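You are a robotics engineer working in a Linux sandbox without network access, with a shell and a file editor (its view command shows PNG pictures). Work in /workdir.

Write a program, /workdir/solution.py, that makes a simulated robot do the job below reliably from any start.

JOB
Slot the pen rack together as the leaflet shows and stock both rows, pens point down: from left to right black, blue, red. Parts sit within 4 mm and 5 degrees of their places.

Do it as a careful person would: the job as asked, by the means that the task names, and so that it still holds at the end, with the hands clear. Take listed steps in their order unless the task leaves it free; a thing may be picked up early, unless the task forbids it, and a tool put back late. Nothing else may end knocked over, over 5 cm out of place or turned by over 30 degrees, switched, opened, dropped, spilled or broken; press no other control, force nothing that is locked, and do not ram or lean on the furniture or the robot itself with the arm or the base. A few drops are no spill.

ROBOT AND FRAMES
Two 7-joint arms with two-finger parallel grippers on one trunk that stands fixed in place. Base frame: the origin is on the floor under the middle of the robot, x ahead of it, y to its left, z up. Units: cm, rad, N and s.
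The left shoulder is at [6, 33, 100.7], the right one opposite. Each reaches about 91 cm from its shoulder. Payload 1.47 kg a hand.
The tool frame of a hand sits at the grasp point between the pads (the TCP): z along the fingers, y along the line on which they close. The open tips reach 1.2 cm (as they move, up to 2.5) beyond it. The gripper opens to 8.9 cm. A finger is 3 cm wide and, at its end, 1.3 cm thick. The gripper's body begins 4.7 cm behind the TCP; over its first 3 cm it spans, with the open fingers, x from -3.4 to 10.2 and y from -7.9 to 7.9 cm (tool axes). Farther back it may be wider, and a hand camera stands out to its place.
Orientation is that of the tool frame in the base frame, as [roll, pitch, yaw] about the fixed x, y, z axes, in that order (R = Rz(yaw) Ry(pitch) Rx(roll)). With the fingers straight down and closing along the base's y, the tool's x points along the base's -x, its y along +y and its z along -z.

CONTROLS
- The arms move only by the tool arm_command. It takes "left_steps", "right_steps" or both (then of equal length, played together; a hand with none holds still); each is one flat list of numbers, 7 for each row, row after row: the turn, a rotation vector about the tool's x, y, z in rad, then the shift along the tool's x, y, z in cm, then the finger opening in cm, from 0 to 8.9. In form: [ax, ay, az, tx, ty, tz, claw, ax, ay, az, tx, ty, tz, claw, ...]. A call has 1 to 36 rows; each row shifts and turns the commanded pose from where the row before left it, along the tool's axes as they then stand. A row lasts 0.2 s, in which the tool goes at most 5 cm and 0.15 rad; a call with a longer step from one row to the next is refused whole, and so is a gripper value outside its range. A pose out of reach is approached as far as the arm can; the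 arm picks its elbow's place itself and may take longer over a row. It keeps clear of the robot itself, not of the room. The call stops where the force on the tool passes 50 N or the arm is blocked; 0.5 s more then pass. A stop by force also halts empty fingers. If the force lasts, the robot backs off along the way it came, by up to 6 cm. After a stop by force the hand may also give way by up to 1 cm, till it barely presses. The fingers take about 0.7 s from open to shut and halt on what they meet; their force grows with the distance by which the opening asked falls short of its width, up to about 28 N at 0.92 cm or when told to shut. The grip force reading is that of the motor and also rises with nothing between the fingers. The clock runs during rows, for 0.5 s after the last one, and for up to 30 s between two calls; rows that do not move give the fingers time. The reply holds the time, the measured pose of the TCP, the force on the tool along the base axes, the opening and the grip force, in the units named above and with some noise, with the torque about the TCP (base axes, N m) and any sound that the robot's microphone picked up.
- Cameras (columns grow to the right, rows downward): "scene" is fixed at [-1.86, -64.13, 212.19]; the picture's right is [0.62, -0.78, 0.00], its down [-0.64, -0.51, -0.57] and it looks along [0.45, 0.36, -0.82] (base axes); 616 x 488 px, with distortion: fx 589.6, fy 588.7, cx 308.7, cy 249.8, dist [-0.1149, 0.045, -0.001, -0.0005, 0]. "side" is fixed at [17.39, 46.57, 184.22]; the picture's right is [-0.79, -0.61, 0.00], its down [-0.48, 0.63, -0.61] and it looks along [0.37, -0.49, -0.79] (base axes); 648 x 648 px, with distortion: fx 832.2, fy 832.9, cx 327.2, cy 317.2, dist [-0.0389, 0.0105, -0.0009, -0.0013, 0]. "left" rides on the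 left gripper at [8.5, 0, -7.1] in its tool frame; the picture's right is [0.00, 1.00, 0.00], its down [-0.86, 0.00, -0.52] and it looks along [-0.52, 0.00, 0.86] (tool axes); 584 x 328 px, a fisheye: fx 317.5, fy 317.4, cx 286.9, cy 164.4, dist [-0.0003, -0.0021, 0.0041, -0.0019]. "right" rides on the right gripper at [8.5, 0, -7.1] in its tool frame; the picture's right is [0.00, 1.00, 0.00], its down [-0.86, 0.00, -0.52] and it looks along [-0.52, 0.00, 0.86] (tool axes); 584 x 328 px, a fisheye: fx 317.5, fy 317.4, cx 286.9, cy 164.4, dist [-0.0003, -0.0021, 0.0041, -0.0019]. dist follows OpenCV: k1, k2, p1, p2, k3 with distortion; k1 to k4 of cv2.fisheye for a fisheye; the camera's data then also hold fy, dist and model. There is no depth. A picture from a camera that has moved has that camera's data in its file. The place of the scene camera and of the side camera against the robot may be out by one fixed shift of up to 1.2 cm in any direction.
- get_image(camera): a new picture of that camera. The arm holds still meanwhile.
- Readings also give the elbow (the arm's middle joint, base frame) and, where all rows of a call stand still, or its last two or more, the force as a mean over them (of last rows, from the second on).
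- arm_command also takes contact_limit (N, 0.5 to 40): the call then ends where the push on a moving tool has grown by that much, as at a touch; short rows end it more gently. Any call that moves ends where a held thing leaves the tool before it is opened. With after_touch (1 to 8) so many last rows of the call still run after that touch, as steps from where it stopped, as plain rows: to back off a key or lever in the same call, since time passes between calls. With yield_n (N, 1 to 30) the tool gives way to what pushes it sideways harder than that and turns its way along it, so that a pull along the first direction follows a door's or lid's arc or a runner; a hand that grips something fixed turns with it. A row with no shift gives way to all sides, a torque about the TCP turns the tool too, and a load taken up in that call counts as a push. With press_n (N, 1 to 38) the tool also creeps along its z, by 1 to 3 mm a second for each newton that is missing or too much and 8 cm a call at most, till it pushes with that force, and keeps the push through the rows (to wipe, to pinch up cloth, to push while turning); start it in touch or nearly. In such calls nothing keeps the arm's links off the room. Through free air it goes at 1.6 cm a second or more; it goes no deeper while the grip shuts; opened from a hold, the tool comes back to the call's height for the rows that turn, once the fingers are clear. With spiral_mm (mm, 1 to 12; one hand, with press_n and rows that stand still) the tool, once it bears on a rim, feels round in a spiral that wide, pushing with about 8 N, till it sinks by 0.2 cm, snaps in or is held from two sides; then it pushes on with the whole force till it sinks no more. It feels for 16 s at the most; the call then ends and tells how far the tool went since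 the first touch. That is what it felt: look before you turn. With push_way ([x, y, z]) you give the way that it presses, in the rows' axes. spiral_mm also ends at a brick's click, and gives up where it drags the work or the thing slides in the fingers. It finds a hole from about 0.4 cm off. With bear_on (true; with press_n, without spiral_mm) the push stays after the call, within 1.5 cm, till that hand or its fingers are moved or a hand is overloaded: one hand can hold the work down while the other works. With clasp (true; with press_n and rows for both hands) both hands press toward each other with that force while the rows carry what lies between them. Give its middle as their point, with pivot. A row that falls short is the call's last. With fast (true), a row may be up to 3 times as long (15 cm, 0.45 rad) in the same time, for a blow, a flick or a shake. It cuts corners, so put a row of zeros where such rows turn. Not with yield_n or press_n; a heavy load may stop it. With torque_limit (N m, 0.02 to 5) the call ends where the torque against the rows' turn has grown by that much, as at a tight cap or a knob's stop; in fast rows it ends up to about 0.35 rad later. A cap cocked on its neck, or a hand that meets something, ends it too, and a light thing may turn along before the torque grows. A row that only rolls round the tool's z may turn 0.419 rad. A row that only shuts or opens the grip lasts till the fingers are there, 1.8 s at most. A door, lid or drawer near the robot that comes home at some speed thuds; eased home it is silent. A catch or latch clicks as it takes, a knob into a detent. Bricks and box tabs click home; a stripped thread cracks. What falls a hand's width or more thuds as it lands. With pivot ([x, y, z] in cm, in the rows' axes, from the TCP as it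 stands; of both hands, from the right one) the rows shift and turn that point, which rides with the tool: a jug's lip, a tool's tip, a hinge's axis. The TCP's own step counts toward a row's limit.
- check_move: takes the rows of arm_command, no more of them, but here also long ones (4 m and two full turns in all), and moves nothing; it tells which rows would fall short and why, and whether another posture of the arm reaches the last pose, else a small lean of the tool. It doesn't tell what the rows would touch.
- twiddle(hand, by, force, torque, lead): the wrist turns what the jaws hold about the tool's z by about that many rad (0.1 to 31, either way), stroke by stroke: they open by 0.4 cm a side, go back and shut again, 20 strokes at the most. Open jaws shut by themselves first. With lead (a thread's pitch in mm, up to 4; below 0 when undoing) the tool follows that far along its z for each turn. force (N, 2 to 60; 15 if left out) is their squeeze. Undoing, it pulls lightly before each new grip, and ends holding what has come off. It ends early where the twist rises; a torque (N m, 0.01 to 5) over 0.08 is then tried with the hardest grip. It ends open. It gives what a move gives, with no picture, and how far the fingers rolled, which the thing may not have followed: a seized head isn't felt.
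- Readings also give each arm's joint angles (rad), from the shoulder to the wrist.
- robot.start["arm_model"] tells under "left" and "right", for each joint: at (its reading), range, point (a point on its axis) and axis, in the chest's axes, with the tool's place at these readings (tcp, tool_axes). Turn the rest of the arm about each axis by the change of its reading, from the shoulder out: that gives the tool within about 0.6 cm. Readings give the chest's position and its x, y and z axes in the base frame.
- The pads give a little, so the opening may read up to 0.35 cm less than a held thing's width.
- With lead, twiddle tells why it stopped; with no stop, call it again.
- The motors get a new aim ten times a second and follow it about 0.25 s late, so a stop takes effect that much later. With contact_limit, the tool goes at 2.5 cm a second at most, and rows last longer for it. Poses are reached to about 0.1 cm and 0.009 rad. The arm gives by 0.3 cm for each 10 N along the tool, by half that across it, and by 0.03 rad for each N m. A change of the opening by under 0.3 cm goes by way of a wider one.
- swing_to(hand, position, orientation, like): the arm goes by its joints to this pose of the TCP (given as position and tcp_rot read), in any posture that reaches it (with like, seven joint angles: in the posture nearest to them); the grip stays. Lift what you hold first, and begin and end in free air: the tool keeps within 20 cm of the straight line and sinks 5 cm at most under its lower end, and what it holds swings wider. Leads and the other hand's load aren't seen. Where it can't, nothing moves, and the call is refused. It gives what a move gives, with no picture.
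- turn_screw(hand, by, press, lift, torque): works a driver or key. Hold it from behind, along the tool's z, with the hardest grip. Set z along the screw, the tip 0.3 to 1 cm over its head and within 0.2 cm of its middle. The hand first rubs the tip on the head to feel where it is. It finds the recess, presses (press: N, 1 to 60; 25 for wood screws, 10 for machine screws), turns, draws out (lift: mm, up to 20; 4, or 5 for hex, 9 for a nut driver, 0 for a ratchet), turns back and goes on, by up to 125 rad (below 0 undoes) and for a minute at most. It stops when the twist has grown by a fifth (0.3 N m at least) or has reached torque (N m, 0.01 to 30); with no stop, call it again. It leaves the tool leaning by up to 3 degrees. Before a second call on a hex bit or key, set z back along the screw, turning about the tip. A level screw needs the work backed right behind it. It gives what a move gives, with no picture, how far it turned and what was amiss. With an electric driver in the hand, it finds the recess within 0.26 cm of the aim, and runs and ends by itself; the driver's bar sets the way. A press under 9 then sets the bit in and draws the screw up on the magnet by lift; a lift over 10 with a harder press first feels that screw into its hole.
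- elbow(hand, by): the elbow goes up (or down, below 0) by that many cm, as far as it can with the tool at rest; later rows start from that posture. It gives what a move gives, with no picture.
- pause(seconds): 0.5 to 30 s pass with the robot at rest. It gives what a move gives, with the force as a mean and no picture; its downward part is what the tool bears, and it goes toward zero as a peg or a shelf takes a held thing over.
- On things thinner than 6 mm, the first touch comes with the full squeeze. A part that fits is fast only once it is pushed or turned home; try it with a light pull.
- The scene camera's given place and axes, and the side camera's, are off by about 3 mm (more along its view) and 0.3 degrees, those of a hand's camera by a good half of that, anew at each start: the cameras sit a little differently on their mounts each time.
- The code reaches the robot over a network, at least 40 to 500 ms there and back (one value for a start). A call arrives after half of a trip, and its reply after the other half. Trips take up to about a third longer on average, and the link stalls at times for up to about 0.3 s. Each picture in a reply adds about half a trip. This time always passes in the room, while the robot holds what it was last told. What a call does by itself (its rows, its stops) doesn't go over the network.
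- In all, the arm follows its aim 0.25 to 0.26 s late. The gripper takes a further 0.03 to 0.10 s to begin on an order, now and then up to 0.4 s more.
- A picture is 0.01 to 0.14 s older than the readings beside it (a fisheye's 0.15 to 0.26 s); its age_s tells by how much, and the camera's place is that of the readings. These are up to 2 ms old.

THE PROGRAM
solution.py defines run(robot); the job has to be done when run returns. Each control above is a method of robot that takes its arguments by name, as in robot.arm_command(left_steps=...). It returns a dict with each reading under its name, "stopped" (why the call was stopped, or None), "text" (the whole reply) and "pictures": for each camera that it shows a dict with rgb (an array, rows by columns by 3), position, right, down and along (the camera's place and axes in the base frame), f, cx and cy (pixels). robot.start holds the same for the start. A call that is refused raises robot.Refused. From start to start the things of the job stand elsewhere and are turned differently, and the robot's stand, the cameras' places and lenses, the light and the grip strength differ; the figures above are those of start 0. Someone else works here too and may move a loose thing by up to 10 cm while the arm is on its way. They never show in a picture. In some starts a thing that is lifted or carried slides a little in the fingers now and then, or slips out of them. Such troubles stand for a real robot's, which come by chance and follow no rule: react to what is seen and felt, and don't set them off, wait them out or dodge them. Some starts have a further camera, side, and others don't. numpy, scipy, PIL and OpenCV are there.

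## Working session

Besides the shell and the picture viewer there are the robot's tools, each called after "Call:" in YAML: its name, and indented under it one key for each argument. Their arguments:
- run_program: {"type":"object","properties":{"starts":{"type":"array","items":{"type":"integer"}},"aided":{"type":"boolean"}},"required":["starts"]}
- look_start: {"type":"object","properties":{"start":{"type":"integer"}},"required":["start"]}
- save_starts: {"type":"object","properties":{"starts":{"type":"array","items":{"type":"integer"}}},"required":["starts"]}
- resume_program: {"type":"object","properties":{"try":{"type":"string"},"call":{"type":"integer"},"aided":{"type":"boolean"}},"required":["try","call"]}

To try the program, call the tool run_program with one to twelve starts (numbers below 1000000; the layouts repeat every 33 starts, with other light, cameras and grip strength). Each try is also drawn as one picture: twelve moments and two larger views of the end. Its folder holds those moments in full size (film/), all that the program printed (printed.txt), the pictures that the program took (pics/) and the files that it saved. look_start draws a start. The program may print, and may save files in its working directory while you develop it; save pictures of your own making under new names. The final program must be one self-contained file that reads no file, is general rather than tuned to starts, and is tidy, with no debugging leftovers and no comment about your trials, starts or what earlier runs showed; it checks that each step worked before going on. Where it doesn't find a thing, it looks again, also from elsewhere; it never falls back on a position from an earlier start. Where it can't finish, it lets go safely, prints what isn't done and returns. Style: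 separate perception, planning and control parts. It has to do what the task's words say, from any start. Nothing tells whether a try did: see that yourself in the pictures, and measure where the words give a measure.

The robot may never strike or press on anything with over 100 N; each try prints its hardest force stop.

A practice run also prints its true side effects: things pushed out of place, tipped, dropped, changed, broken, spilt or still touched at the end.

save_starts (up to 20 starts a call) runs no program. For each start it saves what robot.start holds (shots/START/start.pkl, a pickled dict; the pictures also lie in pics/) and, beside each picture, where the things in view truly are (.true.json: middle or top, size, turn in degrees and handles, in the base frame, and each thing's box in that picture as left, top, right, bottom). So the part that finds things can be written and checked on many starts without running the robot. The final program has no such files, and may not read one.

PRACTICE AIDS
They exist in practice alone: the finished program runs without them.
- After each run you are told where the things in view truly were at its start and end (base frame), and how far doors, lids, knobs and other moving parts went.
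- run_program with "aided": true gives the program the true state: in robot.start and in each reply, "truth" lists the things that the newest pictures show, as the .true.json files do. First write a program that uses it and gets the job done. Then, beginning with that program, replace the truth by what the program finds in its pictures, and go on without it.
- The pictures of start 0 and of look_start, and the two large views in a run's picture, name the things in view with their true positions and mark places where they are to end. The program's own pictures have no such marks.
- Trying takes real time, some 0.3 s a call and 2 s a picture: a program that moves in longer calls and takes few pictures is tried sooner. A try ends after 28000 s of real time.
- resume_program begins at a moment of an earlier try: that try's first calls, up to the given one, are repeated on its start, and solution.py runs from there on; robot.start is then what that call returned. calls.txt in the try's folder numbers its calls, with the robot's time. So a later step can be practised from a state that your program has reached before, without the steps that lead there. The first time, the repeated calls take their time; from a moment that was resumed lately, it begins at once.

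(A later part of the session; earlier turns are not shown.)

```bash
cd /workdir && cat src/30_vision.py src/35_find.py
```

```text
# ======================================================================
# Perception: pictures and model fitting
# ======================================================================

LABELS = {"table": 0, "white": 1, "wood": 2}
PIXEL_NOISE = 0.5                            # of one edge sample, allowing for errors that neighbours share
MOUNT_SPREAD = np.array([0.2, 0.2, 0.3, 0.003, 0.003, 0.003])


def camera_pose(picture):
    axes = np.column_stack([picture["right"], picture["down"], picture["along"]])
    return pose(Rotation.from_matrix(axes).as_matrix(), picture["position"])


class Camera:
    """A lens, and how the camera has been found to sit against its given pose."""

    def __init__(self, picture):
        self.focal = np.array([picture["f"], picture.get("fy", picture["f"])])
        self.centre = np.array([picture["cx"], picture["cy"]])
        self.size = np.array(np.shape(picture["rgb"])[1::-1])
        self.fisheye = picture.get("model") == "fisheye"
        self.dist = np.concatenate([np.ravel(picture.get("dist", [])), np.zeros(5)])
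        self.error = np.eye(4)

    def project(self, local):
        x, y, z, k = local[..., 0], local[..., 1], local[..., 2], self.dist
        if self.fisheye:
            radius = np.hypot(x, y) + 1e-12
            angle = np.minimum(np.arctan2(radius, z), 1.4)
            a2 = angle * angle
            scale = angle * (1 + a2 * (k[0] + a2 * (k[1] + a2 * (k[2] + a2 * k[3])))) / radius
            u, v = x * scale, y * scale
        else:
            x, y = x / np.maximum(z, 1e-3), y / np.maximum(z, 1e-3)
            r2 = np.minimum(x * x + y * y, 1.0)
            scale = 1 + r2 * (k[0] + r2 * (k[1] + r2 * k[4]))
            u = x * scale + 2 * k[2] * x * y + k[3] * (r2 + 2 * x * x)
            v = y * scale + k[2] * (r2 + 2 * y * y) + 2 * k[3] * x * y
        return np.stack([u, v], -1) * self.focal + self.centre


class View:
    """A camera at one place, with the robot's parts that block its sight, and the picture if one was taken."""

    def __init__(self, camera, given, blocked, rgb=None):
        self.camera, self.given, self.blocked = camera, given, blocked
        self.image = None if rgb is None else cv2.GaussianBlur(np.asarray(rgb, np.float32), (0, 0), 0.6)

    @property
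    def pose(self):
        return self.given @ self.camera.error

    def project(self, points):
        frame = self.pose
        return self.camera.project((points - frame[:3, 3]) @ frame[:3, :3])

    def sees(self, points, others):
        """Which points lie in the picture with nothing before them."""
        pixels = self.project(points)
        result = ((pixels >= 4) & (pixels <= self.camera.size - 5)).all(-1)
        result[result] = ~Boxes.joined([others, self.blocked]).hides(points[result], self.pose[:3, 3])
        return result

    def colours(self, pixels):
        """Colours at pixel positions given in an array of shape (n, m, 2)."""
        return cv2.remap(self.image, pixels.astype(np.float32), None, cv2.INTER_LINEAR, borderMode=cv2.BORDER_REPLICATE)


def label(colours):
    """How much each colour looks like the green table, a white part or wood, from 0 to 1."""
    red, green, blue = np.moveaxis(np.log(colours + 4), -1, 0)
    greenish = np.clip((green - (red + blue) / 2 - 0.05) / 0.08, 0, 1)
    warm, cold = np.clip((red - blue - 0.25) / 0.2, 0, 1), np.clip((blue - red - 0.3) / 0.2, 0, 1)
    bright = np.clip((colours[..., 1] - 45) / 30, 0, 1)
    wood = warm * (green - red > -0.75) * np.clip((colours[..., 0] - 25) / 20, 0, 1)
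    return np.stack([greenish * (1 - warm) * (1 - cold), (1 - greenish) * (1 - warm) * (1 - cold) * bright, wood], -1)


class Outline:
    """The edge samples of a thing that one view can measure, and where the picture really has them."""

    def __init__(self, view, shape, frame, others, stride=1):
        self.view, self.wooden = view, shape.colour == "wood"
        eye = apply(inverse(frame), view.pose[:3, 3])
        points, along, contour, across = (values[::stride] for values in shape.edges(eye))
        hiding = Boxes.joined([others, shape.boxes.placed(frame)]) if isinstance(shape, Shape) else others
        seen = view.sees(apply(frame, points), hiding)
        points, along, contour, across = points[seen], along[seen], contour[seen], across[seen]
        pixels, ahead, beside = view.project(apply(frame, np.stack([points, points + 0.1 * along, points + across])))
        tangent = unit(ahead - pixels)
        normal = tangent[:, ::-1] * [1, -1]
        width = abs(dot(beside - pixels, normal))[:, 0]
        blurred = (width > 0.6) & (width < 4)           # two edges too close to tell apart
        keep = (contour | ~blurred) & (np.linalg.norm(ahead - pixels, axis=1) > 0.25)
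        self.points, self.pixels, self.tangent, self.normal = points[keep], pixels[keep], tangent[keep], normal[keep]
        self.weight = np.where(blurred, 0.15, np.where(contour, 1.0, 0.6))[keep]
        self.found = np.ones(len(self.points), bool)

    def search(self, reach):
        """Move each sample to the best edge of its direction within reach pixels."""
        if not len(self.points):
            return self
        steps = np.arange(-reach - 1, reach + 1.01, 0.25)
        line = self.pixels[:, None] + steps[:, None] * self.normal[:, None]
        before, middle, after = (self.view.colours(line + k * self.tangent[:, None]) for k in (-1, 0, 1))
        profile = (before + middle + after) / 3
        strength = np.linalg.norm(profile[:, 4:] - profile[:, :-4], axis=2)
        crosswise = np.linalg.norm(after - before, axis=2)[:, 3:-3] / 2
        inner, steps = strength[:, 1:-1], steps[2:-2]
        peak = (inner >= strength[:, 2:]) & (inner > strength[:, :-2]) & (inner > np.maximum(9, 1.8 * crosswise))
        if self.wooden:
            wood = label(profile)[..., LABELS["wood"]]
            peak &= np.maximum(wood[:, 6:], wood[:, :-6]) > 0.2
        merit = np.where(peak, np.sqrt(inner) * np.exp(-1.1 * (steps[1:-1] / reach) ** 2), 0)
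        rough = steps[merit.argmax(1) + 1]
        mass = np.exp(-0.5 * (steps - rough[:, None]) ** 2) * strength ** 2
        fine = (mass * steps).sum(1) / np.maximum(mass.sum(1), 1e-9)
        self.pixels = self.pixels + (rough + np.clip(1.5 * (fine - rough), -0.4, 0.4))[:, None] * self.normal
        self.found = merit.max(1) > 0
        return self

    def linearise(self, frame):
        """World points, their misses in pixels across the edge, and how these change as the points shift."""
        world = apply(frame, self.points)
        pixels = self.view.project(world + np.vstack([np.zeros(3), 0.01 * np.eye(3)])[:, None])
        return world, dot(pixels[0] - self.pixels, self.normal)[:, 0], dot(pixels[1:] - pixels[0], self.normal)[..., 0].T / 0.01


def twist_slopes(world, slopes, axes):
    """Slopes against a small motion of the points in the given axes."""
    local = slopes @ axes[:3, :3]
    return np.hstack([local, np.cross(apply(inverse(axes), world), local)])


class Fit:
    """The pose at which a shape's edges best meet those in the pictures.

    The pose may leave the guess by about the spread: shifts in cm and turns in rad, in the given axes.
    Cameras listed as free have their mounts corrected along with it.
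    """

    def __init__(self, shape, guess, views, spread, others=Boxes(), axes=None, reaches=(6, 3, 2), start=None, free=()):
        axes = guess if axes is None else axes
        prior = np.concatenate([spread] + [MOUNT_SPREAD] * len(free)) ** -2.0
        state = np.concatenate([np.zeros(6) if start is None else start] + [as_twist(camera.error) for camera in free])
        self.frame = axes @ as_frame(state[:6]) @ inverse(axes) @ guess
        for reach in reaches:
            outlines = [Outline(view, shape, self.frame, others).search(reach) for view in views]
            for scale in (reach / 2, reach / 4, max(0.4, reach / 6)):
                self.information, pull, self.misses = np.diag(prior), prior * state, []
                for outline in outlines:
                    world, misses, slopes = outline.linearise(self.frame)
                    rows = np.hstack([twist_slopes(world, slopes, axes @ as_frame(state[:6]))]
                                     + [-twist_slopes(world, slopes, outline.view.pose) * (camera is outline.view.camera)
                                        for camera in free])
                    weights = outline.weight * outline.found / (1 + (misses / scale) ** 2) / PIXEL_NOISE ** 2
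                    self.information = self.information + rows.T @ (rows * weights[:, None])
                    pull = pull + rows.T @ (weights * misses)
                    self.misses.append(misses)
                state = state - np.linalg.solve(self.information, pull)
                self.frame = axes @ as_frame(state[:6]) @ inverse(axes) @ guess
                for index, camera in enumerate(free, 1):
                    camera.error = as_frame(state[6 * index:6 * index + 6])
        self.outlines = outlines
        self.counts = np.array([len(outline.points) for outline in outlines])
        self.hits = np.array([(outline.found & (abs(misses) < np.where(outline.weight < 0.5, 1.6, 0.9))).sum()
                              for outline, misses in zip(outlines, self.misses)])
        self.support = self.hits.sum() / (self.counts.sum() + 5.0)


def best_of(fits):
    return max(fits, key=lambda fit: fit.support, default=None)


def search_fit(shape, guess, views, spread, others, axes=None, enough=0.8):
    """A fit from the guess; where that is poor, the best of those from around the guess."""
    best = Fit(shape, guess, views, spread, others, axes, reaches=(6, 3, 2))
    loose = spread * (spread > [0.25, 0.25, 0.25, 0.025, 0.025, 0.025])
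    for start in (sign * step for step in np.diag(loose) if step.any() for sign in (1, -1)):
        if best.support < enough:
            best = best_of([best, Fit(shape, guess, views, spread, others, axes, reaches=(9, 5, 3, 2), start=start)])
    return best


# ======================================================================
# Perception: finding the things on the table
# ======================================================================

TABLE_Z = 74.0
WORK_AREA = ((42.0, 108.0), (-56.0, 64.0))
CELL = 0.5

# How far a guess of a pose may be out: shifts in cm and turns in rad.
STANDING = np.array([1.0, 1.0, 0.03, 0.002, 0.002, 0.12])        # a thing on the table
IN_HAND = np.array([0.4, 0.04, 0.4, 0.006, 0.1, 0.006])          # between the pads, in the tool's axes
SLOTTED = {SIDE: np.array([0.3, 0.3, 0.05, 0.05, 0.004, 0.02]), HEADER: np.array([0.3, 0.3, 0.05, 0.004, 0.05, 0.02]),
           PLATE: np.array([0.3, 0.3, 0.05, 0.01, 0.02, 0.02]), PEN: np.array([0.2, 0.2, 0.1, 0.04, 0.04, 1e-4])}
UNSEATED = np.array([0, 0, 0.25, 0.01, 0.01, 0])                 # more, where a part may not have gone home


def plan_grid(height):
    xs, ys = (np.arange(low, high, CELL) for low, high in WORK_AREA)
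    return np.stack(np.meshgrid(xs, ys, [height], indexing="ij"), -1)[:, :, 0]


def plan_maps(views, colour, height, others):
    """Two maps of the level plane at a height: how much it looks like the colour, and whether it does in all views."""
    grid = plan_grid(height)
    total, count, always = np.zeros(grid.shape[:2]), np.zeros(grid.shape[:2]), np.ones(grid.shape[:2])
    for view in views:
        seen = view.sees(grid.reshape(-1, 3), others).reshape(grid.shape[:2])
        labels = label(view.colours(view.project(grid)))
        total += seen * (labels[..., LABELS[colour]] - labels[..., LABELS["table"]] * (colour != "table"))
        count += seen
        always = np.where(seen, np.minimum(always, labels[..., LABELS[colour]]), always)
    return (total / np.maximum(count, 1)).astype(np.float32), np.where(count > 0, always, 0.2).astype(np.float32)


def spot(views, others, colour, depth, width, height, count, yaws=range(-90, 90, 4), open_back=False):
    """Likely places, best first, of a level rectangle of one colour with something else around it."""
    grid, (alike, always) = plan_grid(height), plan_maps(views, colour, height, others)
    span = int((math.hypot(depth, width) / 2 + 2.5) / CELL)
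    offsets = np.stack(np.meshgrid(*[np.arange(-span, span + 1) * CELL] * 2, [0], indexing="ij"), -1)[:, :, 0]
    scores = []
    for yaw in yaws:
        local = offsets @ spin(Z, yaw)[:3, :3]
        outside = np.maximum(abs(local[..., 0]) - depth / 2, abs(local[..., 1]) - width / 2)
        inside = np.clip(0.5 - outside / CELL, 0, 1).astype(np.float32)
        ring = ((outside > 0.3) & (outside < 1.8) & ~(open_back & (local[..., 0] > depth / 2))).astype(np.float32)
        scores.append(cv2.filter2D(alike, -1, inside / inside.sum()) - 1.5 * cv2.filter2D(always, -1, ring / ring.sum()))
    best, which, places = np.max(scores, 0), np.argmax(scores, 0), []
    while len(places) < count and best.max() > 0.15:
        at = np.unravel_index(best.argmax(), best.shape)
        places.append(shift(grid[at][0], grid[at][1], TABLE_Z) @ spin(Z, yaws[which[at]]))
        best[np.linalg.norm(grid - grid[at], axis=2) < 3.0] = -np.inf
    return places


def upright(frame, height=TABLE_Z):
    return shift(frame[0, 3], frame[1, 3], height) @ spin(Z, heading(frame[:3, 0]))


def find_stand(shape, contents, views, others):
    """The base, the panel holder or the pen block; contents is the room that what stands in it may fill."""
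    depth, width, height = 2 * shape.boxes.halves[0]
    guesses = spot(views, others, shape.colour, depth, width, TABLE_Z + height, 2)
    if shape is BASE:
        guesses = [guess @ spin(Z, yaw) for guess in guesses for yaw in (0, 90, 180, 270)]
    return best_of(Fit(shape, guess, views, STANDING, Boxes.joined([others, contents.placed(guess)]), reaches=(8, 4, 2.5, 2))
                   for guess in guesses)


def find_plates(views, others, heights=(REST_HEIGHT,)):
    """Fits of a hole plate lying level, best first, each at another place."""
    fits = [Fit(PLATE, moved(guess, (height + SHEET / 2) * Z), views, STANDING, others, reaches=(7, 4, 2.5, 2))
            for height in heights for guess in spot(views, others, "white", PLATE_WIDTH, PLATE_LENGTH, TABLE_Z + height + SHEET, 6)]
    return distinct(fits, 3.0)


def find_leaflet(views, others):
    """Rough pose of the leaflet, from the pale strip where it meets the table."""
    places = spot(views, others, "white", 4.0, 42.0, TABLE_Z, 1, range(-46, 47, 2), open_back=True)
    return places[0] @ shift(-2.0, 0, 0) if places else None


def distinct(fits, distance):
    kept = []
    for fit in sorted(fits, key=lambda fit: -fit.support):
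        if all(gap_between(fit.frame, other.frame)[0] > distance for other in kept):
            kept.append(fit)
    return kept


def find_panels(holder, views, others):
    """For each slot of the holder, the shape and fit of the panel that suits it best."""
    found = [None] * len(HOLDER_SLOTS)
    for _ in range(2):
        for index, slot in enumerate(HOLDER_SLOTS):
            hiding = Boxes.joined([others] + [entry[0].boxes.placed(entry[1].frame) for at, entry in enumerate(found)
                                              if entry and at != index and entry[1].support > 0.45])
            options = [(shape, holder @ slot @ spin(Z, yaw)) for shape, yaw in ((SIDE, 90), (SIDE, -90), (HEADER, 0))]
            found[index] = max(((shape, search_fit(shape, guess, views, SLOTTED[shape], hiding, enough=0.6))
                                for shape, guess in options), key=lambda entry: entry[1].support)
    return found


def print_faces_front(header, views, others):
    """Whether the blue band shows on the front of the header (1), on its back (-1) or is not seen (0)."""
    votes = 0.0
    for side in (-1, 1):
        band = apply(header, [(side * 0.3, y, z) for y in np.arange(-7.5, 7.6, 0.5) for z in (10.0, 10.6, 11.2)])
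        for view in views:
            seen = view.sees(band, Boxes.joined([others, HEADER.boxes.placed(header)]))
            if seen.any():
                red, _, blue = view.colours(view.project(band[seen])[None])[0].T
                votes -= side * ((blue > 1.4 * red).sum() - 0.15 * seen.sum())
    return int(np.sign(votes)) if abs(votes) > 5 else 0


def pen_colour(pen, views, others):
    """Colour of the barrel of a pen at this pose, or None if no pen shows there."""
    barrel = apply(pen, np.arange(8.0, 12.1, 0.2)[:, None] * Z)
    votes = dict.fromkeys(COLOURS + (None,), 0.0)
    for view in views:
        broadside = np.linalg.norm(np.cross(unit(view.pose[:3, 3] - barrel[-1]), pen[:3, 2]))
        seen = view.sees(barrel, others) & (broadside > 0.2)
        for red, green, blue in view.colours(view.project(barrel[seen])[None])[0] + 8 if seen.any() else ():
            dark = max(red, green, blue) < 65
            colour = "red" if red > 1.75 * green else "blue" if blue > 1.3 * max(red, green) else "black" if dark else None
            votes[colour] += broadside * (1.0 if colour else 0.5)
    return max(votes, key=votes.get) if sum(votes.values()) >= 2 else None
```

```bash
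cd /workdir && cat src/38_scene.py src/40_body.py src/45_plan.py
```

```text
# ======================================================================
# Perception: what stands where
# ======================================================================

# The table, and the room to either side in front of it, where shop furniture may stand.
FURNITURE = Boxes.spanning((40, 125, -90, 110, TABLE_Z - 10, TABLE_Z - 0.5), (-10, 46, 52, 120, 0, 101), (-10, 40, -120, -75, 0, 101))
NAMES = {BASE: "base", HOLDER: "panel holder", PEN_BLOCK: "pen block", LEAFLET: "leaflet",
         SIDE: "side panel", PLATE: "hole plate", HEADER: "header", PEN: "pen"}
SEEN = 0.45                                  # share of a thing's edges that must show for it to count as there


class Thing:
    """A part or a stand: its pose, the stand that carries it, and the seat that it has been put in."""

    def __init__(self, shape, frame, carrier=None):
        self.shape, self.frame, self.carrier, self.name = shape, frame, carrier, NAMES[shape]
        self.seat = self.colour = None

    @property
    def boxes(self):
        return self.shape.boxes.placed(self.frame)


class Scene:
    """Everything on the table, as last seen."""

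    def __init__(self):
        self.things, self.stands, self.views = [], {}, []

    @property
    def base(self):
        return self.stands[BASE]

    def add(self, shape, frame, carrier=None):
        self.things.append(Thing(shape, frame, carrier))
        return self.things[-1]

    def boxes(self, *without):
        return Boxes.joined(thing.boxes for thing in self.things if thing not in without)

    def loose(self, shape):
        return [thing for thing in self.things if thing.shape is shape and thing.seat is None]

    def part_in(self, seat):
        return next((thing for thing in self.things if thing.seat is seat), None)

    def relocate(self, thing, frame):
        """Give a thing a new pose; what it carries goes along."""
        change = frame @ inverse(thing.frame)
        for other in self.things:
            if other is thing or other.carrier is thing:
                other.frame = change @ other.frame

    def survey(self, views, held):
        """Find all things anew in pictures from above; only the held ones and those in the rack are remembered."""
        self.views = views
        seated = [thing for thing in self.things if thing.seat is not None]
        self.things = held + seated
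        in_rack = Boxes.joined(thing.boxes.placed(inverse(self.base.frame)) for thing in seated)
        self.find_stand(BASE, in_rack, views, seated)
        holder = self.find_stand(HOLDER, HOLDER_ROOM, views)
        for shape, fit in find_panels(holder.frame, views, self.boxes()):
            note('slot', NAMES[shape], rpy(fit.frame), fit.hits, fit.counts, round(fit.support, 2))
            if fit.support > SEEN:
                self.add(shape, fit.frame, holder)
        self.find_pens(self.find_stand(PEN_BLOCK, BLOCK_ROOM, views), views)
        leaflet = find_leaflet(views, self.boxes())
        if leaflet is None:
            raise Trouble("the leaflet is not to be seen")
        self.add(LEAFLET, leaflet)
        for fit in find_plates(views, self.boxes(), (REST_HEIGHT, 0.0))[:2]:
            note('plate', rpy(fit.frame), fit.hits, fit.counts, round(fit.support, 2))
            if fit.support > 0.6:
                self.add(PLATE, fit.frame)

    def find_stand(self, shape, contents, views, carried=()):
        fit = find_stand(shape, contents, views, self.boxes(*carried))
        if fit is not None and not self.stands:           # the first find also shows how the cameras sit
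            fit = Fit(shape, fit.frame, views, STANDING, reaches=(4, 2.5, 2), free=list({view.camera: 0 for view in views}))
        note('stand', NAMES[shape], fit and (rpy(fit.frame), fit.hits, fit.counts, round(fit.support, 2)))
        if fit is None or fit.support < SEEN:
            raise Trouble(f"the {NAMES[shape]} is not to be seen")
        stand = self.stands.setdefault(shape, Thing(shape, fit.frame))
        self.things.append(stand)
        self.relocate(stand, fit.frame)
        return stand

    def find_pens(self, block, views):
        pens = [self.add(PEN, block.frame @ hole, block) for hole in BLOCK_HOLES]
        for pen in pens:
            fit = search_fit(PEN, pen.frame, views, SLOTTED[PEN], self.boxes(pen), enough=0.5)
            pen.frame, pen.colour = fit.frame, pen_colour(fit.frame, views, self.boxes(pen))
            note('pen', pen.colour, rpy(fit.frame), fit.hits, fit.counts, round(fit.support, 2))
            if pen.colour is None and fit.support < SEEN:
                self.things.remove(pen)

    def measure(self, thing, views, slack=0.0, needed=True):
        """Bring the pose of a thing at rest up to date. If it is not there, that is trouble."""
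        guess, spread = thing.frame, STANDING if thing.carrier is None else SLOTTED[thing.shape] + slack
        if thing.carrier is None:
            guess = upright(guess, TABLE_Z if thing.shape in self.stands else guess[2, 3])
        fit = search_fit(thing.shape, guess, views, spread, self.boxes(thing))
        note('measure', thing.name, rpy(fit.frame), 'd', tw(inverse(thing.frame) @ fit.frame), fit.hits, fit.counts, round(fit.support, 2))
        if fit.counts.sum() < (20 if thing.shape is PEN else 50) and not needed:
            return
        if fit.support < SEEN:
            raise Trouble(f"the {thing.name} is not where it was")
        self.relocate(thing, fit.frame)

    def mouth(self, seat):
        """The seat in the world, shifted and turned to where the parts that guide the way into it really stand."""
        target, guides = self.base.frame @ seat.frame, [self.part_in(guide) for guide in seat.guides]
        if not guides:
            return target
        points = [(seat.frame[0, 3], guide.frame[1, 3] if guide.shape is SIDE else seat.frame[1, 3], seat.frame[2, 3] + seat.entry / 2)
                  for guide in seat.guides]
        misses = np.array([apply(inverse(self.base.frame) @ part.frame @ inverse(guide.frame), point) - point
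                           for part, guide, point in zip(guides, seat.guides, points)])
        yaw = math.degrees((misses[-1, 0] - misses[0, 0]) / (2 * GROOVE_Y))
        note('mouth', misses[:, :2].ravel(), round(yaw, 2))
        return target @ shift(*misses.mean(0)[:2]) @ spin(Z, yaw)

    def misfit(self, part, seat):
        """The part's pose in the axes of the seat, as a shift in cm and a turn in degrees."""
        errors = [as_twist(inverse(self.base.frame @ seat.frame) @ part.frame @ spin(Z, angle)) for angle in SPINS[part.shape]]
        error = min(errors, key=lambda error: abs(error[5]))
        return error[:3], np.degrees(error[3:]) * [1, 1, part.shape is not PEN]

    def bare_places(self):
        """Poses at which a plate could lie on the bare table."""
        bare, grid = plan_maps(self.views, "table", TABLE_Z, self.boxes())[1] > 0.3, plan_grid(TABLE_Z + SHEET / 2)
        points = np.array(list(itertools.product(np.arange(-4, 4.1, 1.0), np.arange(-11, 11.1, 1.0), [0])))
        places = np.array([shift(*at) @ spin(Z, yaw) for at in grid[::5, ::5].reshape(-1, 3) for yaw in range(-45, 46, 15)])
        cells = np.round((points @ places[:, :3, :3].transpose(0, 2, 1) + places[:, None, :3, 3] - grid[0, 0])[..., :2] / CELL).astype(int)
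        inside = ((cells >= 0) & (cells < bare.shape)).all((1, 2))
        places = places[inside][bare[cells[inside, :, 0], cells[inside, :, 1]].all(1)]
        return places[self.boxes().gaps(places, PLATE.boxes.halves[0]) > 2.0]


# ======================================================================
# Planning: the robot's own body
# ======================================================================

UPPER_ARM, FOREARM, FOREARM_KINK = 29.77, 35.12, math.radians(12.75)
WRIST_BACK, WRIST_ASIDE = 24.7, 7.6          # from the TCP back along the tool, then aside to the wrist
CAMERA = pose(Rotation.from_matrix([[0, -0.8563, -0.5165], [1, 0, 0], [0, -0.5165, 0.8563]]).as_matrix(), (8.5, 0, -7.1))
WIDE_OPEN, FINGER = 8.9, 1.21                # widest opening, thickness of a fingertip


def fingertip(gap):
    """How far the tips reach beyond the TCP at an opening."""
    return float(np.interp(gap, [0, 2, 4.5, 6.5, WIDE_OPEN], [2.44, 2.5, 2.34, 1.98, 1.24]))


def finger_boxes(gap):
    tip, face = fingertip(gap), gap / 2
    steps = ((FINGER, 0.0, 3.3), (2.4, 3.3, 4.6), (3.4, 4.6, 7.5))
    return Boxes.spanning(*[(-1.5, 1.5, side * face, side * (face + thickness), tip - back, tip - front)
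                            for thickness, front, back in steps for side in (1, -1)])


PALM = Boxes.spanning((-3.7, 3.7, -5.2, 5.2, -15, -4.7),         # housing
                      (-1.3, 1.3, -8.0, 8.0, -11, -4.0),         # knuckles
                      (3.7, 10.9, -1.4, 1.4, -16, -6.3),         # camera on its stalk
                      (-6.6, -3.7, -2.0, 2.0, -14.5, -7.7),      # motor
                      (-4.4, 4.4, -4.4, 4.4, -30, -15))          # last link


class Posture:
    """How an arm stands, elbow up, for each of a stack of tool poses."""

    def __init__(self, shoulder, poses):
        axis = poses[:, :3, 2]
        corner = poses[:, :3, 3] - WRIST_BACK * axis
        forearm = unit(corner - shoulder)
        for _ in range(7):
            aside = unit(forearm - dot(forearm, axis) * axis)
            wrist = corner - WRIST_ASIDE * aside
            span = np.linalg.norm(wrist - shoulder, axis=1, keepdims=True)
            out = (wrist - shoulder) / span
            up = unit(Z - out[:, 2:] * out)
            drop = np.arccos(np.clip((FOREARM ** 2 + span ** 2 - UPPER_ARM ** 2) / (2 * FOREARM * span), -1, 1)) + FOREARM_KINK
            forearm, above = np.cos(drop) * out - np.sin(drop) * up, np.sin(drop) * out + np.cos(drop) * up
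        bend = unit(axis - dot(axis, forearm) * forearm)
        self.spare = UPPER_ARM + FOREARM - span[:, 0]
        self.twist = np.arctan2(dot(np.cross(-above, bend), forearm), dot(-above, bend))[:, 0]
        self.flex = np.arccos(np.clip(dot(forearm, axis), -1, 1))[:, 0]
        self.roll = np.arctan2(dot(aside, poses[:, :3, 1]), dot(aside, poses[:, :3, 0]))[:, 0]
        self.frames = np.stack([frames_from(aside, axis, (corner + wrist) / 2), frames_from(above, forearm, wrist - 17 * forearm)], 1)
        self.halves = np.array([(8.0, 6.0, 4.8), (5.0, 6.0, 17.0)])

    def feasible(self, spare=0.6):
        """Within reach, and with the wrist's joints well inside their ranges."""
        return ((self.spare > spare) & (self.spare < 40) & (self.flex > 0.3) & (self.flex < 2.6)
                & (abs(self.twist) < 2.0) & (abs(self.roll) < 2.75))


class Body:
    """One arm with its hand and whatever the hand carries, as boxes."""

    def __init__(self, shoulder, gap, load=None, margin=0.0):
        self.shoulder = shoulder
        self.hand = Boxes.joined([finger_boxes(gap).grown(margin), PALM.grown(0.3)] + ([] if load is None else [load]))

    def boxes(self, tool):
        posture = Posture(self.shoulder, tool[None])
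        return Boxes.joined([self.hand.placed(tool), Boxes(posture.frames[0], posture.halves)])

    def assess(self, poses, obstacles, spare=0.6):
        """Room around the body and reach to spare at each pose; the room is -inf where the arm cannot go."""
        poses = np.reshape(poses, (-1, 4, 4))
        posture = Posture(self.shoulder, poses)
        fine = posture.feasible(spare)
        room = np.full(len(poses), -np.inf)
        room[fine] = np.minimum(obstacles.gaps(poses[fine, None] @ self.hand.frames, self.hand.halves).min(1),
                                obstacles.gaps(posture.frames[fine], posture.halves + 0.7).min(1))
        return room, posture.spare


# ======================================================================
# Planning: routes, viewpoints and grasps
# ======================================================================

def plan_route(body, start, goal, obstacles):
    """Corner poses of a way from start to goal, with as much room as can be had."""
    nodes = [start, goal]
    for end in (start, goal):
        inward = unit((body.shoulder - end[:3, 3]) * [1, 1, 0])
        for up, back in itertools.product((3, 7, 12, 18), (0, 4, 10)):
            nodes.append(moved(end, up * Z + back * inward))
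        for height, back, swivel in itertools.product((97, 106), (0, 8), (-110, -55, 0, 55, 110)):
            place = end[:3, 3] + back * inward
            lean = spin(np.cross(Z, inward), 15)
            nodes.append(shift(place[0], place[1], height) @ lean @ hand_pose((0, 0, 0), heading(-inward) + swivel))
    for share, height in itertools.product((0.3, 0.5, 0.7), (95, 100, 106)):
        for end in (start, goal, line(start, goal, 1e3, 90)[1]):
            nodes.append(moved(end, np.append((start * (1 - share) + goal * share)[:2, 3], height) - end[:3, 3]))
    nodes = np.array(nodes)
    rooms = body.assess(nodes, obstacles, 0.1)[0]
    distances = np.linalg.norm(nodes[:, None, :3, 3] - nodes[None, :, :3, 3], axis=2)
    angles = np.degrees(np.arccos(np.clip((np.einsum("aij,bij->ab", nodes[:, :3, :3], nodes[:, :3, :3]) - 1) / 2, -1, 1)))
    rolls = Posture(body.shoulder, nodes).roll
    direct = (angles < 150) & (abs(rolls - rolls[:, None]) < 2.6)      # not round the wrist's end stop
    checked = {}

    def leg_is_free(a, b, margin):
        if (a, b) not in checked:
            poses = line(nodes[a], nodes[b], 1.0, 4.0)
            allowed = np.full(len(poses), np.inf)      # near its ends the way may be as tight as they are
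            for end in (0, 1):
                away = np.linalg.norm(poses[:, :3, 3] - nodes[end, :3, 3], axis=1)
                allowed = np.minimum(allowed, max(rooms[end], -0.5) - 0.1 + 0.2 * np.maximum(away - 3, 0))
            checked[a, b] = body.assess(poses, obstacles, 0.1)[0], allowed
        room, allowed = checked[a, b]
        return (room >= np.minimum(margin, allowed)).all()

    for margin in (3.0, 1.8, 0.8):
        usable = (rooms >= min(margin, max(0.0, rooms[:2].min()))) | (np.arange(len(nodes)) < 2)
        costs = np.where(usable & usable[:, None] & direct, np.hypot(distances, 0.3 * angles) + 6, 0)
        for _ in range(250):
            before, path = dijkstra(costs, indices=0, return_predecessors=True)[1], [1]
            while before[path[0]] >= 0:
                path.insert(0, before[path[0]])
            if path[0] != 0:
                break
            blocked = next((leg for leg in zip(path, path[1:]) if not leg_is_free(*sorted(leg), margin)), None)
            if blocked is None:
                return list(nodes[path[1:]])
            costs[blocked], costs[blocked[::-1]] = 0, 0
    raise Trouble("no free way for the arm")


def view_information(view, shape, frame, others, with_mount):
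    """What a picture from a view would tell about the thing's pose, and about the camera's mount."""
    outline = Outline(view, shape, frame, others, stride=3)
    world, _, slopes = outline.linearise(frame)
    rows = np.hstack([twist_slopes(world, slopes, frame)] + [-twist_slopes(world, slopes, view.pose)] * with_mount)
    return 3 * rows.T @ (rows * outline.weight[:, None]) / PIXEL_NOISE ** 2


def plan_viewpoints(body, camera, tool, targets, obstacles, count=1, with_mount=False, nearest=15.0, lowest=91.0):
    """Tool poses from which the hand's camera learns most about the targets.

    A target is a shape, its pose, the information had so far and the boxes that may hide it.
    """
    random, size = np.random.default_rng(1), 6000
    centre = np.mean([shape.boxes.placed(frame).frames[:, :3, 3].mean(0) for shape, frame, _, _ in targets], 0)
    outward = unit(random.normal(size=(size, 3)))
    outward[:, 2] = 0.3 + abs(outward[:, 2])
    eyes = centre + unit(outward) * random.uniform(nearest, nearest + 18, (size, 1))
    along = unit(unit(centre - eyes) + 0.13 * random.normal(size=(size, 3)))
    tools = frames_from(unit(np.cross(along, random.normal(size=(size, 3)))), along, eyes) @ inverse(CAMERA)
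    posture = Posture(body.shoulder, tools)
    easy = posture.feasible(2.0) & (abs(posture.roll) < 2.3) & (abs(posture.twist) < 1.6)
    tools = tools[easy & (tools[:, 2, 2] < -0.25) & (tools[:, 2, 3] > lowest)][:900]
    tools = tools[body.assess(tools, obstacles)[0] > 2.0][:130]
    if not len(tools):
        raise Trouble("no place to look from")
    gains = [[view_information(View(camera, option @ CAMERA, body.hand.placed(option)), shape, frame, others, with_mount)
              for shape, frame, _, others in targets] for option in tools]
    known, chosen = [information for _, _, information, _ in targets], []
    for _ in range(count):
        travel = np.array([gap_between(tool, option) for option in tools]) @ [0.015, 0.006]
        best = int(np.argmax(np.linalg.slogdet(np.add(gains, known))[1].sum(1) - travel))
        tool, known = tools[best], np.add(known, gains[best])
        chosen.append(tool)
    return chosen


class Grasp:
    """A tool pose in a thing's axes, the opening on the way in, the width held, and how awkward it is.

    The pinch is the point, in the tool's axes, about which the thing could swivel between the pads.
    """

    def __init__(self, tool, opening, width, cost, pinch=(0, 0, 1.2)):
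        self.tool, self.opening, self.width, self.cost, self.pinch = tool, opening, width, cost, shift(*pinch)


def sheet_grasps(shape, spots, azimuths, tilts):
    """Pinches of an upright panel from above that keep the palm clear of it."""
    grasps = [Grasp(hand_pose(spot, azimuth, tilt), 2.4, SHEET, cost + abs(tilt) / 80)
              for (spot, cost), azimuth, tilt in itertools.product(spots, azimuths, tilts)]
    return [grasp for grasp in grasps if shape.boxes.gaps(grasp.tool @ PALM.frames, PALM.halves).min() > 0.45]


def plate_grasps():
    """Pinches of a level plate with the lower corners of the fingertips, from hole to hole or from a hole to an end."""
    near, far, end = COLUMN_Y[0] - HOLE / 2, COLUMN_Y[0] + HOLE / 2, PLATE_LENGTH / 2
    spans = [(-near, near, 0.0), (HOLE / 2, near, 0.3), (far, end, 0.6), (HOLE / 2, end, 0.5)]
    grasps = []
    for (low, high, cost), side, azimuth, tilt in itertools.product(spans, (1, -1), (0, 180), np.arange(17.5, 58, 2.5)):
        width, sine, cosine = high - low, math.sin(math.radians(tilt)), math.cos(math.radians(tilt))
        chord = min(HOLE - 0.16, 0.45 / (sine * cosine))             # of the corner, where it enters the hole
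        corner = (shift(0, side * (low + high) / 2, SHEET / 2 - chord * sine * cosine) @ spin(Z, azimuth)
                  @ shift(chord * (sine * sine - 0.5), 0, 0) @ hand_pose((0, 0, 0), 0, tilt))
        tip = fingertip(width)
        grasps.append(Grasp(corner @ shift(1.5, 0, -tip), width + HOLE - FINGER, width, cost + abs(tilt - 32) / 50, (-1.3, 0, tip - 0.2)))
    return grasps


GRASPS = {
    SIDE: sheet_grasps(SIDE, [((x, 0, z), (z - 8.3) / 3 + abs(x - 1.2) / 4) for x in (0.6, 1.2) for z in (8.3, 8.8, 9.3)],
                       (0, 180), range(-35, 36, 5)),
    HEADER: sheet_grasps(HEADER, [((0, y, z), (z - 11.3) / 4 + abs(y) / 6) for y in np.arange(-4.5, 4.6, 1.5) for z in (11.3, 12, 12.7)],
                         (90, -90), range(-45, 46, 5)),
    PLATE: plate_grasps(),
    PEN: [Grasp(hand_pose((0, 0, 11.5), 0, tilt) @ shift(0, 0, -1.0), 2.6, 1.0, abs(tilt - 15) / 100) for tilt in range(-40, 51, 5)],
}


def rate_strokes(shoulder, grasps, frames, rise, obstacles):
    """How well each grasp suits each of the frames, all along an upright stroke: grasps by frames."""
    ratings = np.zeros((len(grasps), len(frames)))
    strokes = np.array([[moved(frame, up * Z) for up in np.linspace(0, rise, 2 + int(rise / 2.5))] for frame in frames])
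    for opening in {grasp.opening for grasp in grasps}:
        chosen = [index for index, grasp in enumerate(grasps) if grasp.opening == opening]
        tools = np.array([strokes @ grasps[index].tool for index in chosen])
        room, spare = (values.reshape(tools.shape[:3]).min(2) for values in Body(shoulder, opening).assess(tools, obstacles))
        ratings[chosen] = np.where(room > 0.05, np.minimum(room, 1.2) + 0.2 * np.minimum(spare, 3), -np.inf)
    return ratings


class Transfer:
    """How one hand best takes a part from where it is to one of some goals, which lie at the foot of upright strokes."""

    def __init__(self, hand, part, rise, goals, drop, obstacles):
        grasps, spins = GRASPS[part.shape], [spin(Z, angle) for angle in SPINS[part.shape]]
        starts = [part.frame @ turned for turned in (spins if part.shape is PEN else spins[:1])]
        goals = [goal @ turned for goal in goals for turned in spins]
        taking = rate_strokes(hand.shoulder, grasps, starts, rise, obstacles)
        usable = np.flatnonzero(np.isfinite(taking).any(1))
        placing = np.full((len(grasps), len(goals)), -np.inf)
        placing[usable] = rate_strokes(hand.shoulder, [grasps[index] for index in usable], goals, drop, obstacles)
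        taking -= [0.003 * abs(wrap(heading(start[:3, 0]) - heading(start[:3, 3] - hand.shoulder))) for start in starts]
        ratings = (taking.max(1) + placing.max(1)) / 2 - [grasp.cost for grasp in grasps]
        best = int(ratings.argmax())
        self.hand, self.part, self.rise, self.grasp, self.rating = hand, part, rise, grasps[best], ratings[best]
        self.start, self.goal = starts[taking[best].argmax()], goals[placing[best].argmax()]
```

```bash
cd /workdir && cat src/50_control.py src/60_job.py
```

```text
# ======================================================================
# Control: the hands
# ======================================================================

SHOULDERS = {"left": (6.0, 33.0, 0.0), "right": (6.0, -33.0, 0.0)}      # from the chest


class Hand:
    """One arm: its latest readings, the pose last commanded, its camera and the thing it holds."""

    def __init__(self, robot, name):
        self.robot, self.name, self.other = robot, name, None
        self.side = 1 if name == "left" else -1
        self.shoulder = np.add(robot.start["chest position"], SHOULDERS[name])
        self.load = self.load_in_tool = self.grasp = None
        self.read(robot.start)
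        self.aim, self.opening = self.tool, min(self.gap, WIDE_OPEN)
        picture = robot.start["pictures"][name]
        self.camera = Camera(picture)
        self.camera_offset = (self.tool @ CAMERA)[:3, 3] - picture["position"]      # pictures against readings

    def read(self, reply):
        self.tool = pose(Rotation.from_euler("xyz", reply[self.name + "_tcp_rot"]).as_matrix(), reply[self.name + "_position"])
        self.gap, self.force = reply[self.name + "_finger_gap"], np.array(reply[self.name + "_contact_force"])
        self.joints = np.array(reply[self.name + "_joint angles"])
        if self.load is not None:
            self.load.frame = self.tool @ self.load_in_tool

    def call(self, control, **arguments):
        try:
            reply = getattr(self.robot, control)(**arguments)
        except self.robot.Refused as refusal:
            raise Trouble(f"the {self.name} arm refused a move: {refusal}") from None
        self.read(reply)
        self.other.read(reply)
        return reply

    def body(self, loaded=True):
        load = self.load.shape.boxes.placed(self.load_in_tool) if loaded and self.load is not None else None
        return Body(self.shoulder, self.gap, load)

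    def boxes(self):
        return self.body().boxes(self.tool)

    def hold(self, thing):
        """Note where the held thing now is in the fingers."""
        self.load, self.load_in_tool = thing, inverse(self.tool) @ thing.frame

    def tool_for(self, frame):
        """The tool pose that puts the held thing at a pose."""
        return frame @ inverse(self.load_in_tool)

    def send(self, poses, **options):
        """Play one row to each pose; returns why the arm stopped early, or None."""
        for first in range(0, len(poses), 36):
            rows = []
            for target in poses[first:first + 36]:
                twist = as_twist(inverse(self.aim) @ target)
                rows += [*twist[3:], *twist[:3], self.opening]
                self.aim = target
            reply = self.call("arm_command", **{self.name + "_steps": [float(value) for value in rows]}, **options)
            if reply["stopped"] or "press_n" in options or "yield_n" in options:
                self.aim = self.tool
            if self.load is not None and self.gap < self.grasp.width - 0.35:
                lost, self.load = self.load, None
                raise Trouble(f"the {lost.name} has left the {self.name} hand")
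            if reply["stopped"]:
                return reply["stopped"]
        return None

    def through(self, corners, step, degrees=7.5, rests=1):
        """Row poses along straight legs through the corners, resting at each."""
        poses = [self.aim]
        for corner in corners:
            poses += list(line(poses[-1], corner, step, degrees)[1:]) + [corner] * rests
        return poses[1:]

    def go(self, *corners, step=3.0):
        """Move through free air and come to rest."""
        stopped = self.send(self.through(corners, step) + [corners[-1]])
        if stopped:
            raise Trouble(f"the {self.name} arm {stopped}")
        if gap_between(self.tool, self.aim)[0] > 0.9:
            self.aim = self.tool
            raise Trouble(f"the {self.name} arm fell short of its goal")

    def feel(self, *corners, limit=3.0, step=0.15):
        """Move slowly and stop at a touch; returns whether there was one."""
        return bool(self.send(self.through(corners, step, 1.5, rests=0), contact_limit=limit))

    def settle(self, target, point, tolerance=0.04, tries=5):
        """Creep to a nearby pose until, by the readings, a point given in the tool's axes is over its place."""
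        for _ in range(tries):
            self.go(target, step=0.6)
            miss, twist = apply(self.tool, point) - apply(target, point), as_twist(inverse(target) @ self.tool)[3:]
            askew = abs(twist) > 0.0055                                   # smaller turns are below the arm's step
            note('settle', miss, np.degrees(twist))
            if abs(miss[:2]).max() < tolerance and abs(miss[2]) < 3 * tolerance and not askew.any():
                break
            self.aim = moved(self.aim @ shift(*point) @ pose(turn(0.7 * twist * askew)) @ shift(*-np.array(point)), 0.7 * miss)

    def grip(self, opening):
        self.opening = opening
        self.send([self.aim])

    def swing(self, target):
        """Go to a pose by the joints, into the elbow-up posture."""
        posture, way = Posture(self.shoulder, target[None]), target[:3, 3] - self.shoulder
        like = [-self.side * math.atan2(way[1], way[0]), 0.3, 0.0, 1.6, -self.side * posture.twist[0], posture.flex[0],
                self.side * posture.roll[0]]
        reply = self.call("swing_to", hand=self.name, position=target[:3, 3].tolist(), like=[float(angle) for angle in like],
                          orientation=Rotation.from_matrix(target[:3, :3]).as_euler("xyz").tolist())
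        self.aim = self.tool if reply["stopped"] else target
        if reply["stopped"]:
            raise Trouble(f"the {self.name} arm {reply['stopped']}")

    def look(self):
        picture = self.robot.get_image(camera=self.name)["pictures"][self.name]
        blocked = Boxes.joined(Body(hand.shoulder, hand.gap, margin=0.1).boxes(hand.tool) for hand in (self, self.other))
        return View(self.camera, moved(camera_pose(picture), self.camera_offset), blocked, picture["rgb"])


# ======================================================================
# The job
# ======================================================================

RISE = {SIDE: 3.5, HEADER: 3.0, PLATE: 2.5, PEN: 6.0}        # the upright stroke that frees a part from its stand
PROBES = [(0, 0), (0, 0), (0, 0.05), (0, -0.05), (0.06, 0), (-0.06, 0), (0.04, 0.09), (-0.04, -0.09), (-0.09, 0.04), (0.09, -0.04)]


class Job:
    def __init__(self, robot):
        self.hands = Hand(robot, "left"), Hand(robot, "right")
        self.hands[0].other, self.hands[1].other = self.hands[::-1]
        self.scene = Scene()

    # -------------------------------------------------- getting about and looking

    def obstacles(self, hand):
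        return Boxes.joined([FURNITURE, self.scene.boxes(hand.load, hand.other.load), hand.other.boxes().grown(1.5)])

    def travel(self, hand, goal):
        route = plan_route(hand.body(), hand.aim, goal, self.obstacles(hand))
        hand.go(*route, step=4.5 if hand.load is None else 2.5)
        note(hand.name[0], 'travel', len(route), rpy(hand.tool), 'q', hand.joints)

    def park(self, hand):
        home = hand_pose((50, hand.side * 32, 108), 0)
        if gap_between(hand.aim, home)[0] > 1.0:
            self.travel(hand, home)

    def wake(self):
        """Bring both hands from wherever they start to above the table."""
        for hand in self.hands:
            hand.opening = WIDE_OPEN
            above = moved(hand.aim, max(0, 111 - hand.aim[2, 3]) * Z)
            hand.go(above, pose(above[:3, :3], (50, hand.side * 30, 111)), step=4.5)
            hand.swing(hand_pose((63, hand.side * 19, 108), 0, 25))

    def survey(self):
        views = []
        for hand in self.hands:
            for x, y, azimuth, tilt in ((63, 19, 0, 25), (68, 31, -25, 48)):
                self.travel(hand, hand_pose((x, hand.side * y, 108), hand.side * azimuth, tilt))
                views.append(hand.look())
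        self.scene.survey(views, [hand.load for hand in self.hands if hand.load is not None])

    def inspect(self, hand, things, count=1, with_mount=False, lowest=91.0):
        """Pictures from the places where the hand's camera learns most about the things."""
        spread = np.concatenate([STANDING] + [MOUNT_SPREAD] * with_mount)
        other = hand.other.body(loaded=False).boxes(hand.other.tool)
        targets = [(thing.shape, thing.frame, np.diag(spread ** -2.0), Boxes.joined([self.scene.boxes(thing), other])) for thing in things]
        views = []
        for tool in plan_viewpoints(hand.body(), hand.camera, hand.aim, targets, self.obstacles(hand), count, with_mount, lowest=lowest):
            self.travel(hand, tool)
            views.append(hand.look())
        return views

    def calibrate(self):
        """Find how each hand's camera sits on its mount, from pictures of the base from all round."""
        base, views = self.scene.base, []
        for hand in self.hands:
            self.park(hand.other)
            views += self.inspect(hand, [base], 3, with_mount=True)
        fit = Fit(BASE, base.frame, views, STANDING, self.scene.boxes(base), free=[hand.camera for hand in self.hands])
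        note('calib', rpy(fit.frame), fit.hits, fit.counts, [tw(hand.camera.error) for hand in self.hands])
        self.scene.relocate(base, fit.frame)

    # -------------------------------------------------- taking and putting down

    def best_transfer(self, parts, goals, drop, extra=Boxes(), without=()):
        return max((Transfer(hand, part, RISE[part.shape], goals, drop,
                             Boxes.joined([FURNITURE, extra, self.scene.boxes(part, *without)]))
                    for part in parts for hand in self.hands), key=lambda transfer: transfer.rating)

    def remeasure(self, part, views):
        if part.carrier is not None:
            self.scene.measure(part.carrier, views, needed=False)
        self.scene.measure(part, views)

    def pick(self, transfer):
        hand, part, grasp = transfer.hand, transfer.part, transfer.grasp
        note('pick', part.name, hand.name, round(transfer.rating, 2), rpy(grasp.tool), grasp.width)
        if transfer.rating == -np.inf:
            raise Trouble(f"no hand can take the {part.name} to its place")
        part.frame = transfer.start
        self.park(hand.other)
        views = self.inspect(hand, [part])
        self.remeasure(part, views)
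        hand.opening = grasp.opening
        self.travel(hand, moved(part.frame @ grasp.tool, (transfer.rise + 1.5 * (part.shape is SIDE)) * Z))
        self.remeasure(part, views + [hand.look()])
        goal = part.frame @ grasp.tool
        if part.shape is PLATE:
            hand.settle(moved(goal, 0.8 * Z), grasp.pinch[:3, 3], 0.05)
        else:
            hand.settle(moved(goal, (hand.aim[2, 3] - goal[2, 3]) * Z), grasp.pinch[:3, 3], 0.12, 2)
        hand.feel(goal, step=0.12 if part.shape is PLATE else 0.45)
        note('at', tw(inverse(goal) @ hand.tool))
        if hand.tool[2, 3] - goal[2, 3] > (0.25 if part.shape is PLATE else 0.5):
            raise Trouble(f"the fingers met something on the way to the {part.name}")
        hand.grip(0.0)
        note('gripped', hand.gap, hand.force, tw(inverse(goal) @ hand.tool))
        if abs(hand.gap - grasp.width) > 0.3:
            raise Trouble(f"the fingers did not close on the {part.name}")
        offset = as_twist(inverse(hand.tool @ grasp.pinch) @ goal @ grasp.pinch) * [1, 0, 1, 0, 1, 0]      # the pads centre the rest
        part.frame = hand.tool @ grasp.pinch @ as_frame(offset) @ inverse(grasp.tool @ grasp.pinch)
        part.carrier, hand.grasp = None, grasp
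        hand.hold(part)
        hand.go(moved(hand.aim, transfer.rise * Z), step=0.8)

    def measure_load(self, hand, views):
        part = hand.load
        fit = search_fit(part.shape, part.frame, views, IN_HAND, self.scene.boxes(part), hand.tool @ hand.grasp.pinch, enough=0.7)
        note('load', part.name, 'd', tw(inverse(hand.tool @ hand.grasp.pinch) @ fit.frame @ inverse(part.frame) @ hand.tool @ hand.grasp.pinch), fit.hits, fit.counts, round(fit.support, 2))
        if fit.support < SEEN:
            raise Trouble(f"the {part.name} does not show as it should in the {hand.name} hand")
        part.frame = fit.frame
        hand.hold(part)

    def release(self, hand):
        """Open the fingers and take them up and away."""
        part, hand.load = hand.load, None
        hand.grip(hand.grasp.opening)
        hand.go(moved(hand.aim, 0.8 * Z), step=0.2)
        hand.go(moved(hand.aim, (2.0 if part.shape is PLATE else 4.0) * Z), step=1.0)

    def stage(self, plate, later):
        """Lay a plate on the bare table, where it can still be reached among the obstacles that will stand later."""
        easy = [min(GRASPS[PLATE], key=lambda grasp: grasp.cost + (grasp.tool[0, 0] < 0))]
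        places = self.scene.bare_places()
        places = places[np.argsort(np.linalg.norm(places[:, :3, 3] - self.scene.base.frame[:3, 3], axis=1))]
        transfers = []
        for hand in self.hands:
            good = places[rate_strokes(hand.shoulder, easy, places, RISE[PLATE], later)[0] > 1.0][:60:2]
            if len(good):
                transfers.append(Transfer(hand, plate, RISE[PLATE], good, RISE[PLATE], Boxes.joined([FURNITURE, self.scene.boxes(plate)])))
        if not transfers:
            raise Trouble("there is no room to lay a plate down")
        transfer = max(transfers, key=lambda transfer: transfer.rating)
        self.pick(transfer)
        hand = transfer.hand
        self.travel(hand, hand.tool_for(moved(transfer.goal, RISE[PLATE] * Z)))
        self.measure_load(hand, [hand.look()])
        hand.feel(hand.tool_for(moved(transfer.goal, 0.7 * Z)), step=0.45)
        hand.feel(hand.tool_for(moved(transfer.goal, -0.3 * Z)), step=0.12)
        note('laid', rpy(plate.frame))
        plate.frame = upright(plate.frame, TABLE_Z + SHEET / 2)
        self.release(hand)
        self.scene.measure(plate, [hand.look()])

    def stage_plates(self):
        """Move the plates that the side panels would put out of reach."""
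        base, sides = self.scene.base.frame, self.scene.loose(SIDE)
        standing = Boxes.joined(SIDE.boxes.placed(base @ seat.frame) for seat in SEATS if seat.shape is SIDE)
        seats = [seat for seat in SEATS if seat.shape is PLATE]
        for plate in sorted(self.scene.loose(PLATE), key=lambda plate: plate.frame[0, 3]):
            rating = min(self.best_transfer([plate], [base @ seat.frame], seat.entry + 1.0, standing, sides).rating for seat in seats)
            note('later', rpy(plate.frame), round(rating, 2))
            if rating < 0.3:
                self.stage(plate, Boxes.joined([FURNITURE, standing, self.scene.boxes(plate, *sides)]))

    # -------------------------------------------------- putting parts in

    def measure_rack(self, hand, seat, helped):
        """Look at the held part and at the way into its seat, if helped then with both hands' cameras."""
        guides = [self.scene.part_in(guide) for guide in seat.guides]
        views = self.inspect(hand.other, [hand.load, self.scene.base] + guides, lowest=82.0) if helped else []
        views.append(hand.look())
        for thing in [self.scene.base] + guides:
            self.scene.measure(thing, views, needed=False)
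        self.measure_load(hand, views)

    def insert(self, hand, seat, turned):
        """Lower the held part into its seat; where it meets a rim, lift it a little and try again close by."""
        part, height = hand.load, seat.entry
        for attempt, probe in enumerate(PROBES):
            if attempt % 4 == 0:
                self.measure_rack(hand, seat, helped=part.shape is not PEN or attempt > 0)
            mouth, home = self.scene.mouth(seat) @ shift(*probe) @ turned, self.scene.base.frame @ seat.frame @ turned
            hand.settle(hand.tool_for(moved(mouth, (height + 0.3) * Z)), hand.load_in_tool[:3, 3], 0.1 if part.shape is PEN else 0.04)
            hand.feel(hand.tool_for(moved(mouth, (height - 0.5) * Z)), hand.tool_for(moved(home, -0.3 * Z)), step=0.3 if part.shape is PEN else 0.12)
            height = part.frame[2, 3] - home[2, 3]
            note('peck', attempt, tw(inverse(mouth) @ part.frame), hand.force)
            if height < 0.3:
                return
        raise Trouble(f"the {seat.name} does not go in")

    def fill(self, seat):
        parts = [part for part in self.scene.loose(seat.shape) if part.colour == seat.colour]
        if not parts:
            raise Trouble(f"no part for the {seat.name} is to be seen")
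        home, hover = self.scene.base.frame @ seat.frame, seat.entry + 1.2
        transfer = self.best_transfer(parts, [home], hover)
        hand, part = transfer.hand, transfer.part
        self.pick(transfer)
        self.measure_load(hand, [hand.look()])
        self.travel(hand, hand.tool_for(moved(transfer.goal, hover * Z)))
        self.insert(hand, seat, inverse(home) @ transfer.goal)
        part.carrier, part.seat = self.scene.base, seat
        self.release(hand)
        views = [each.look() for each in self.hands if each is hand or part.shape is not PEN]
        self.scene.measure(self.scene.base, views, needed=False)
        self.scene.measure(part, views, UNSEATED)
        note('SEATED', seat.name, *self.scene.misfit(part, seat))

    def work(self):
        self.wake()
        self.survey()
        self.calibrate()
        self.survey()
        self.stage_plates()
        for seat in SEATS:
            self.fill(seat)
        for hand in self.hands:
            self.park(hand)


def run(robot):
    Job(robot).work()
```

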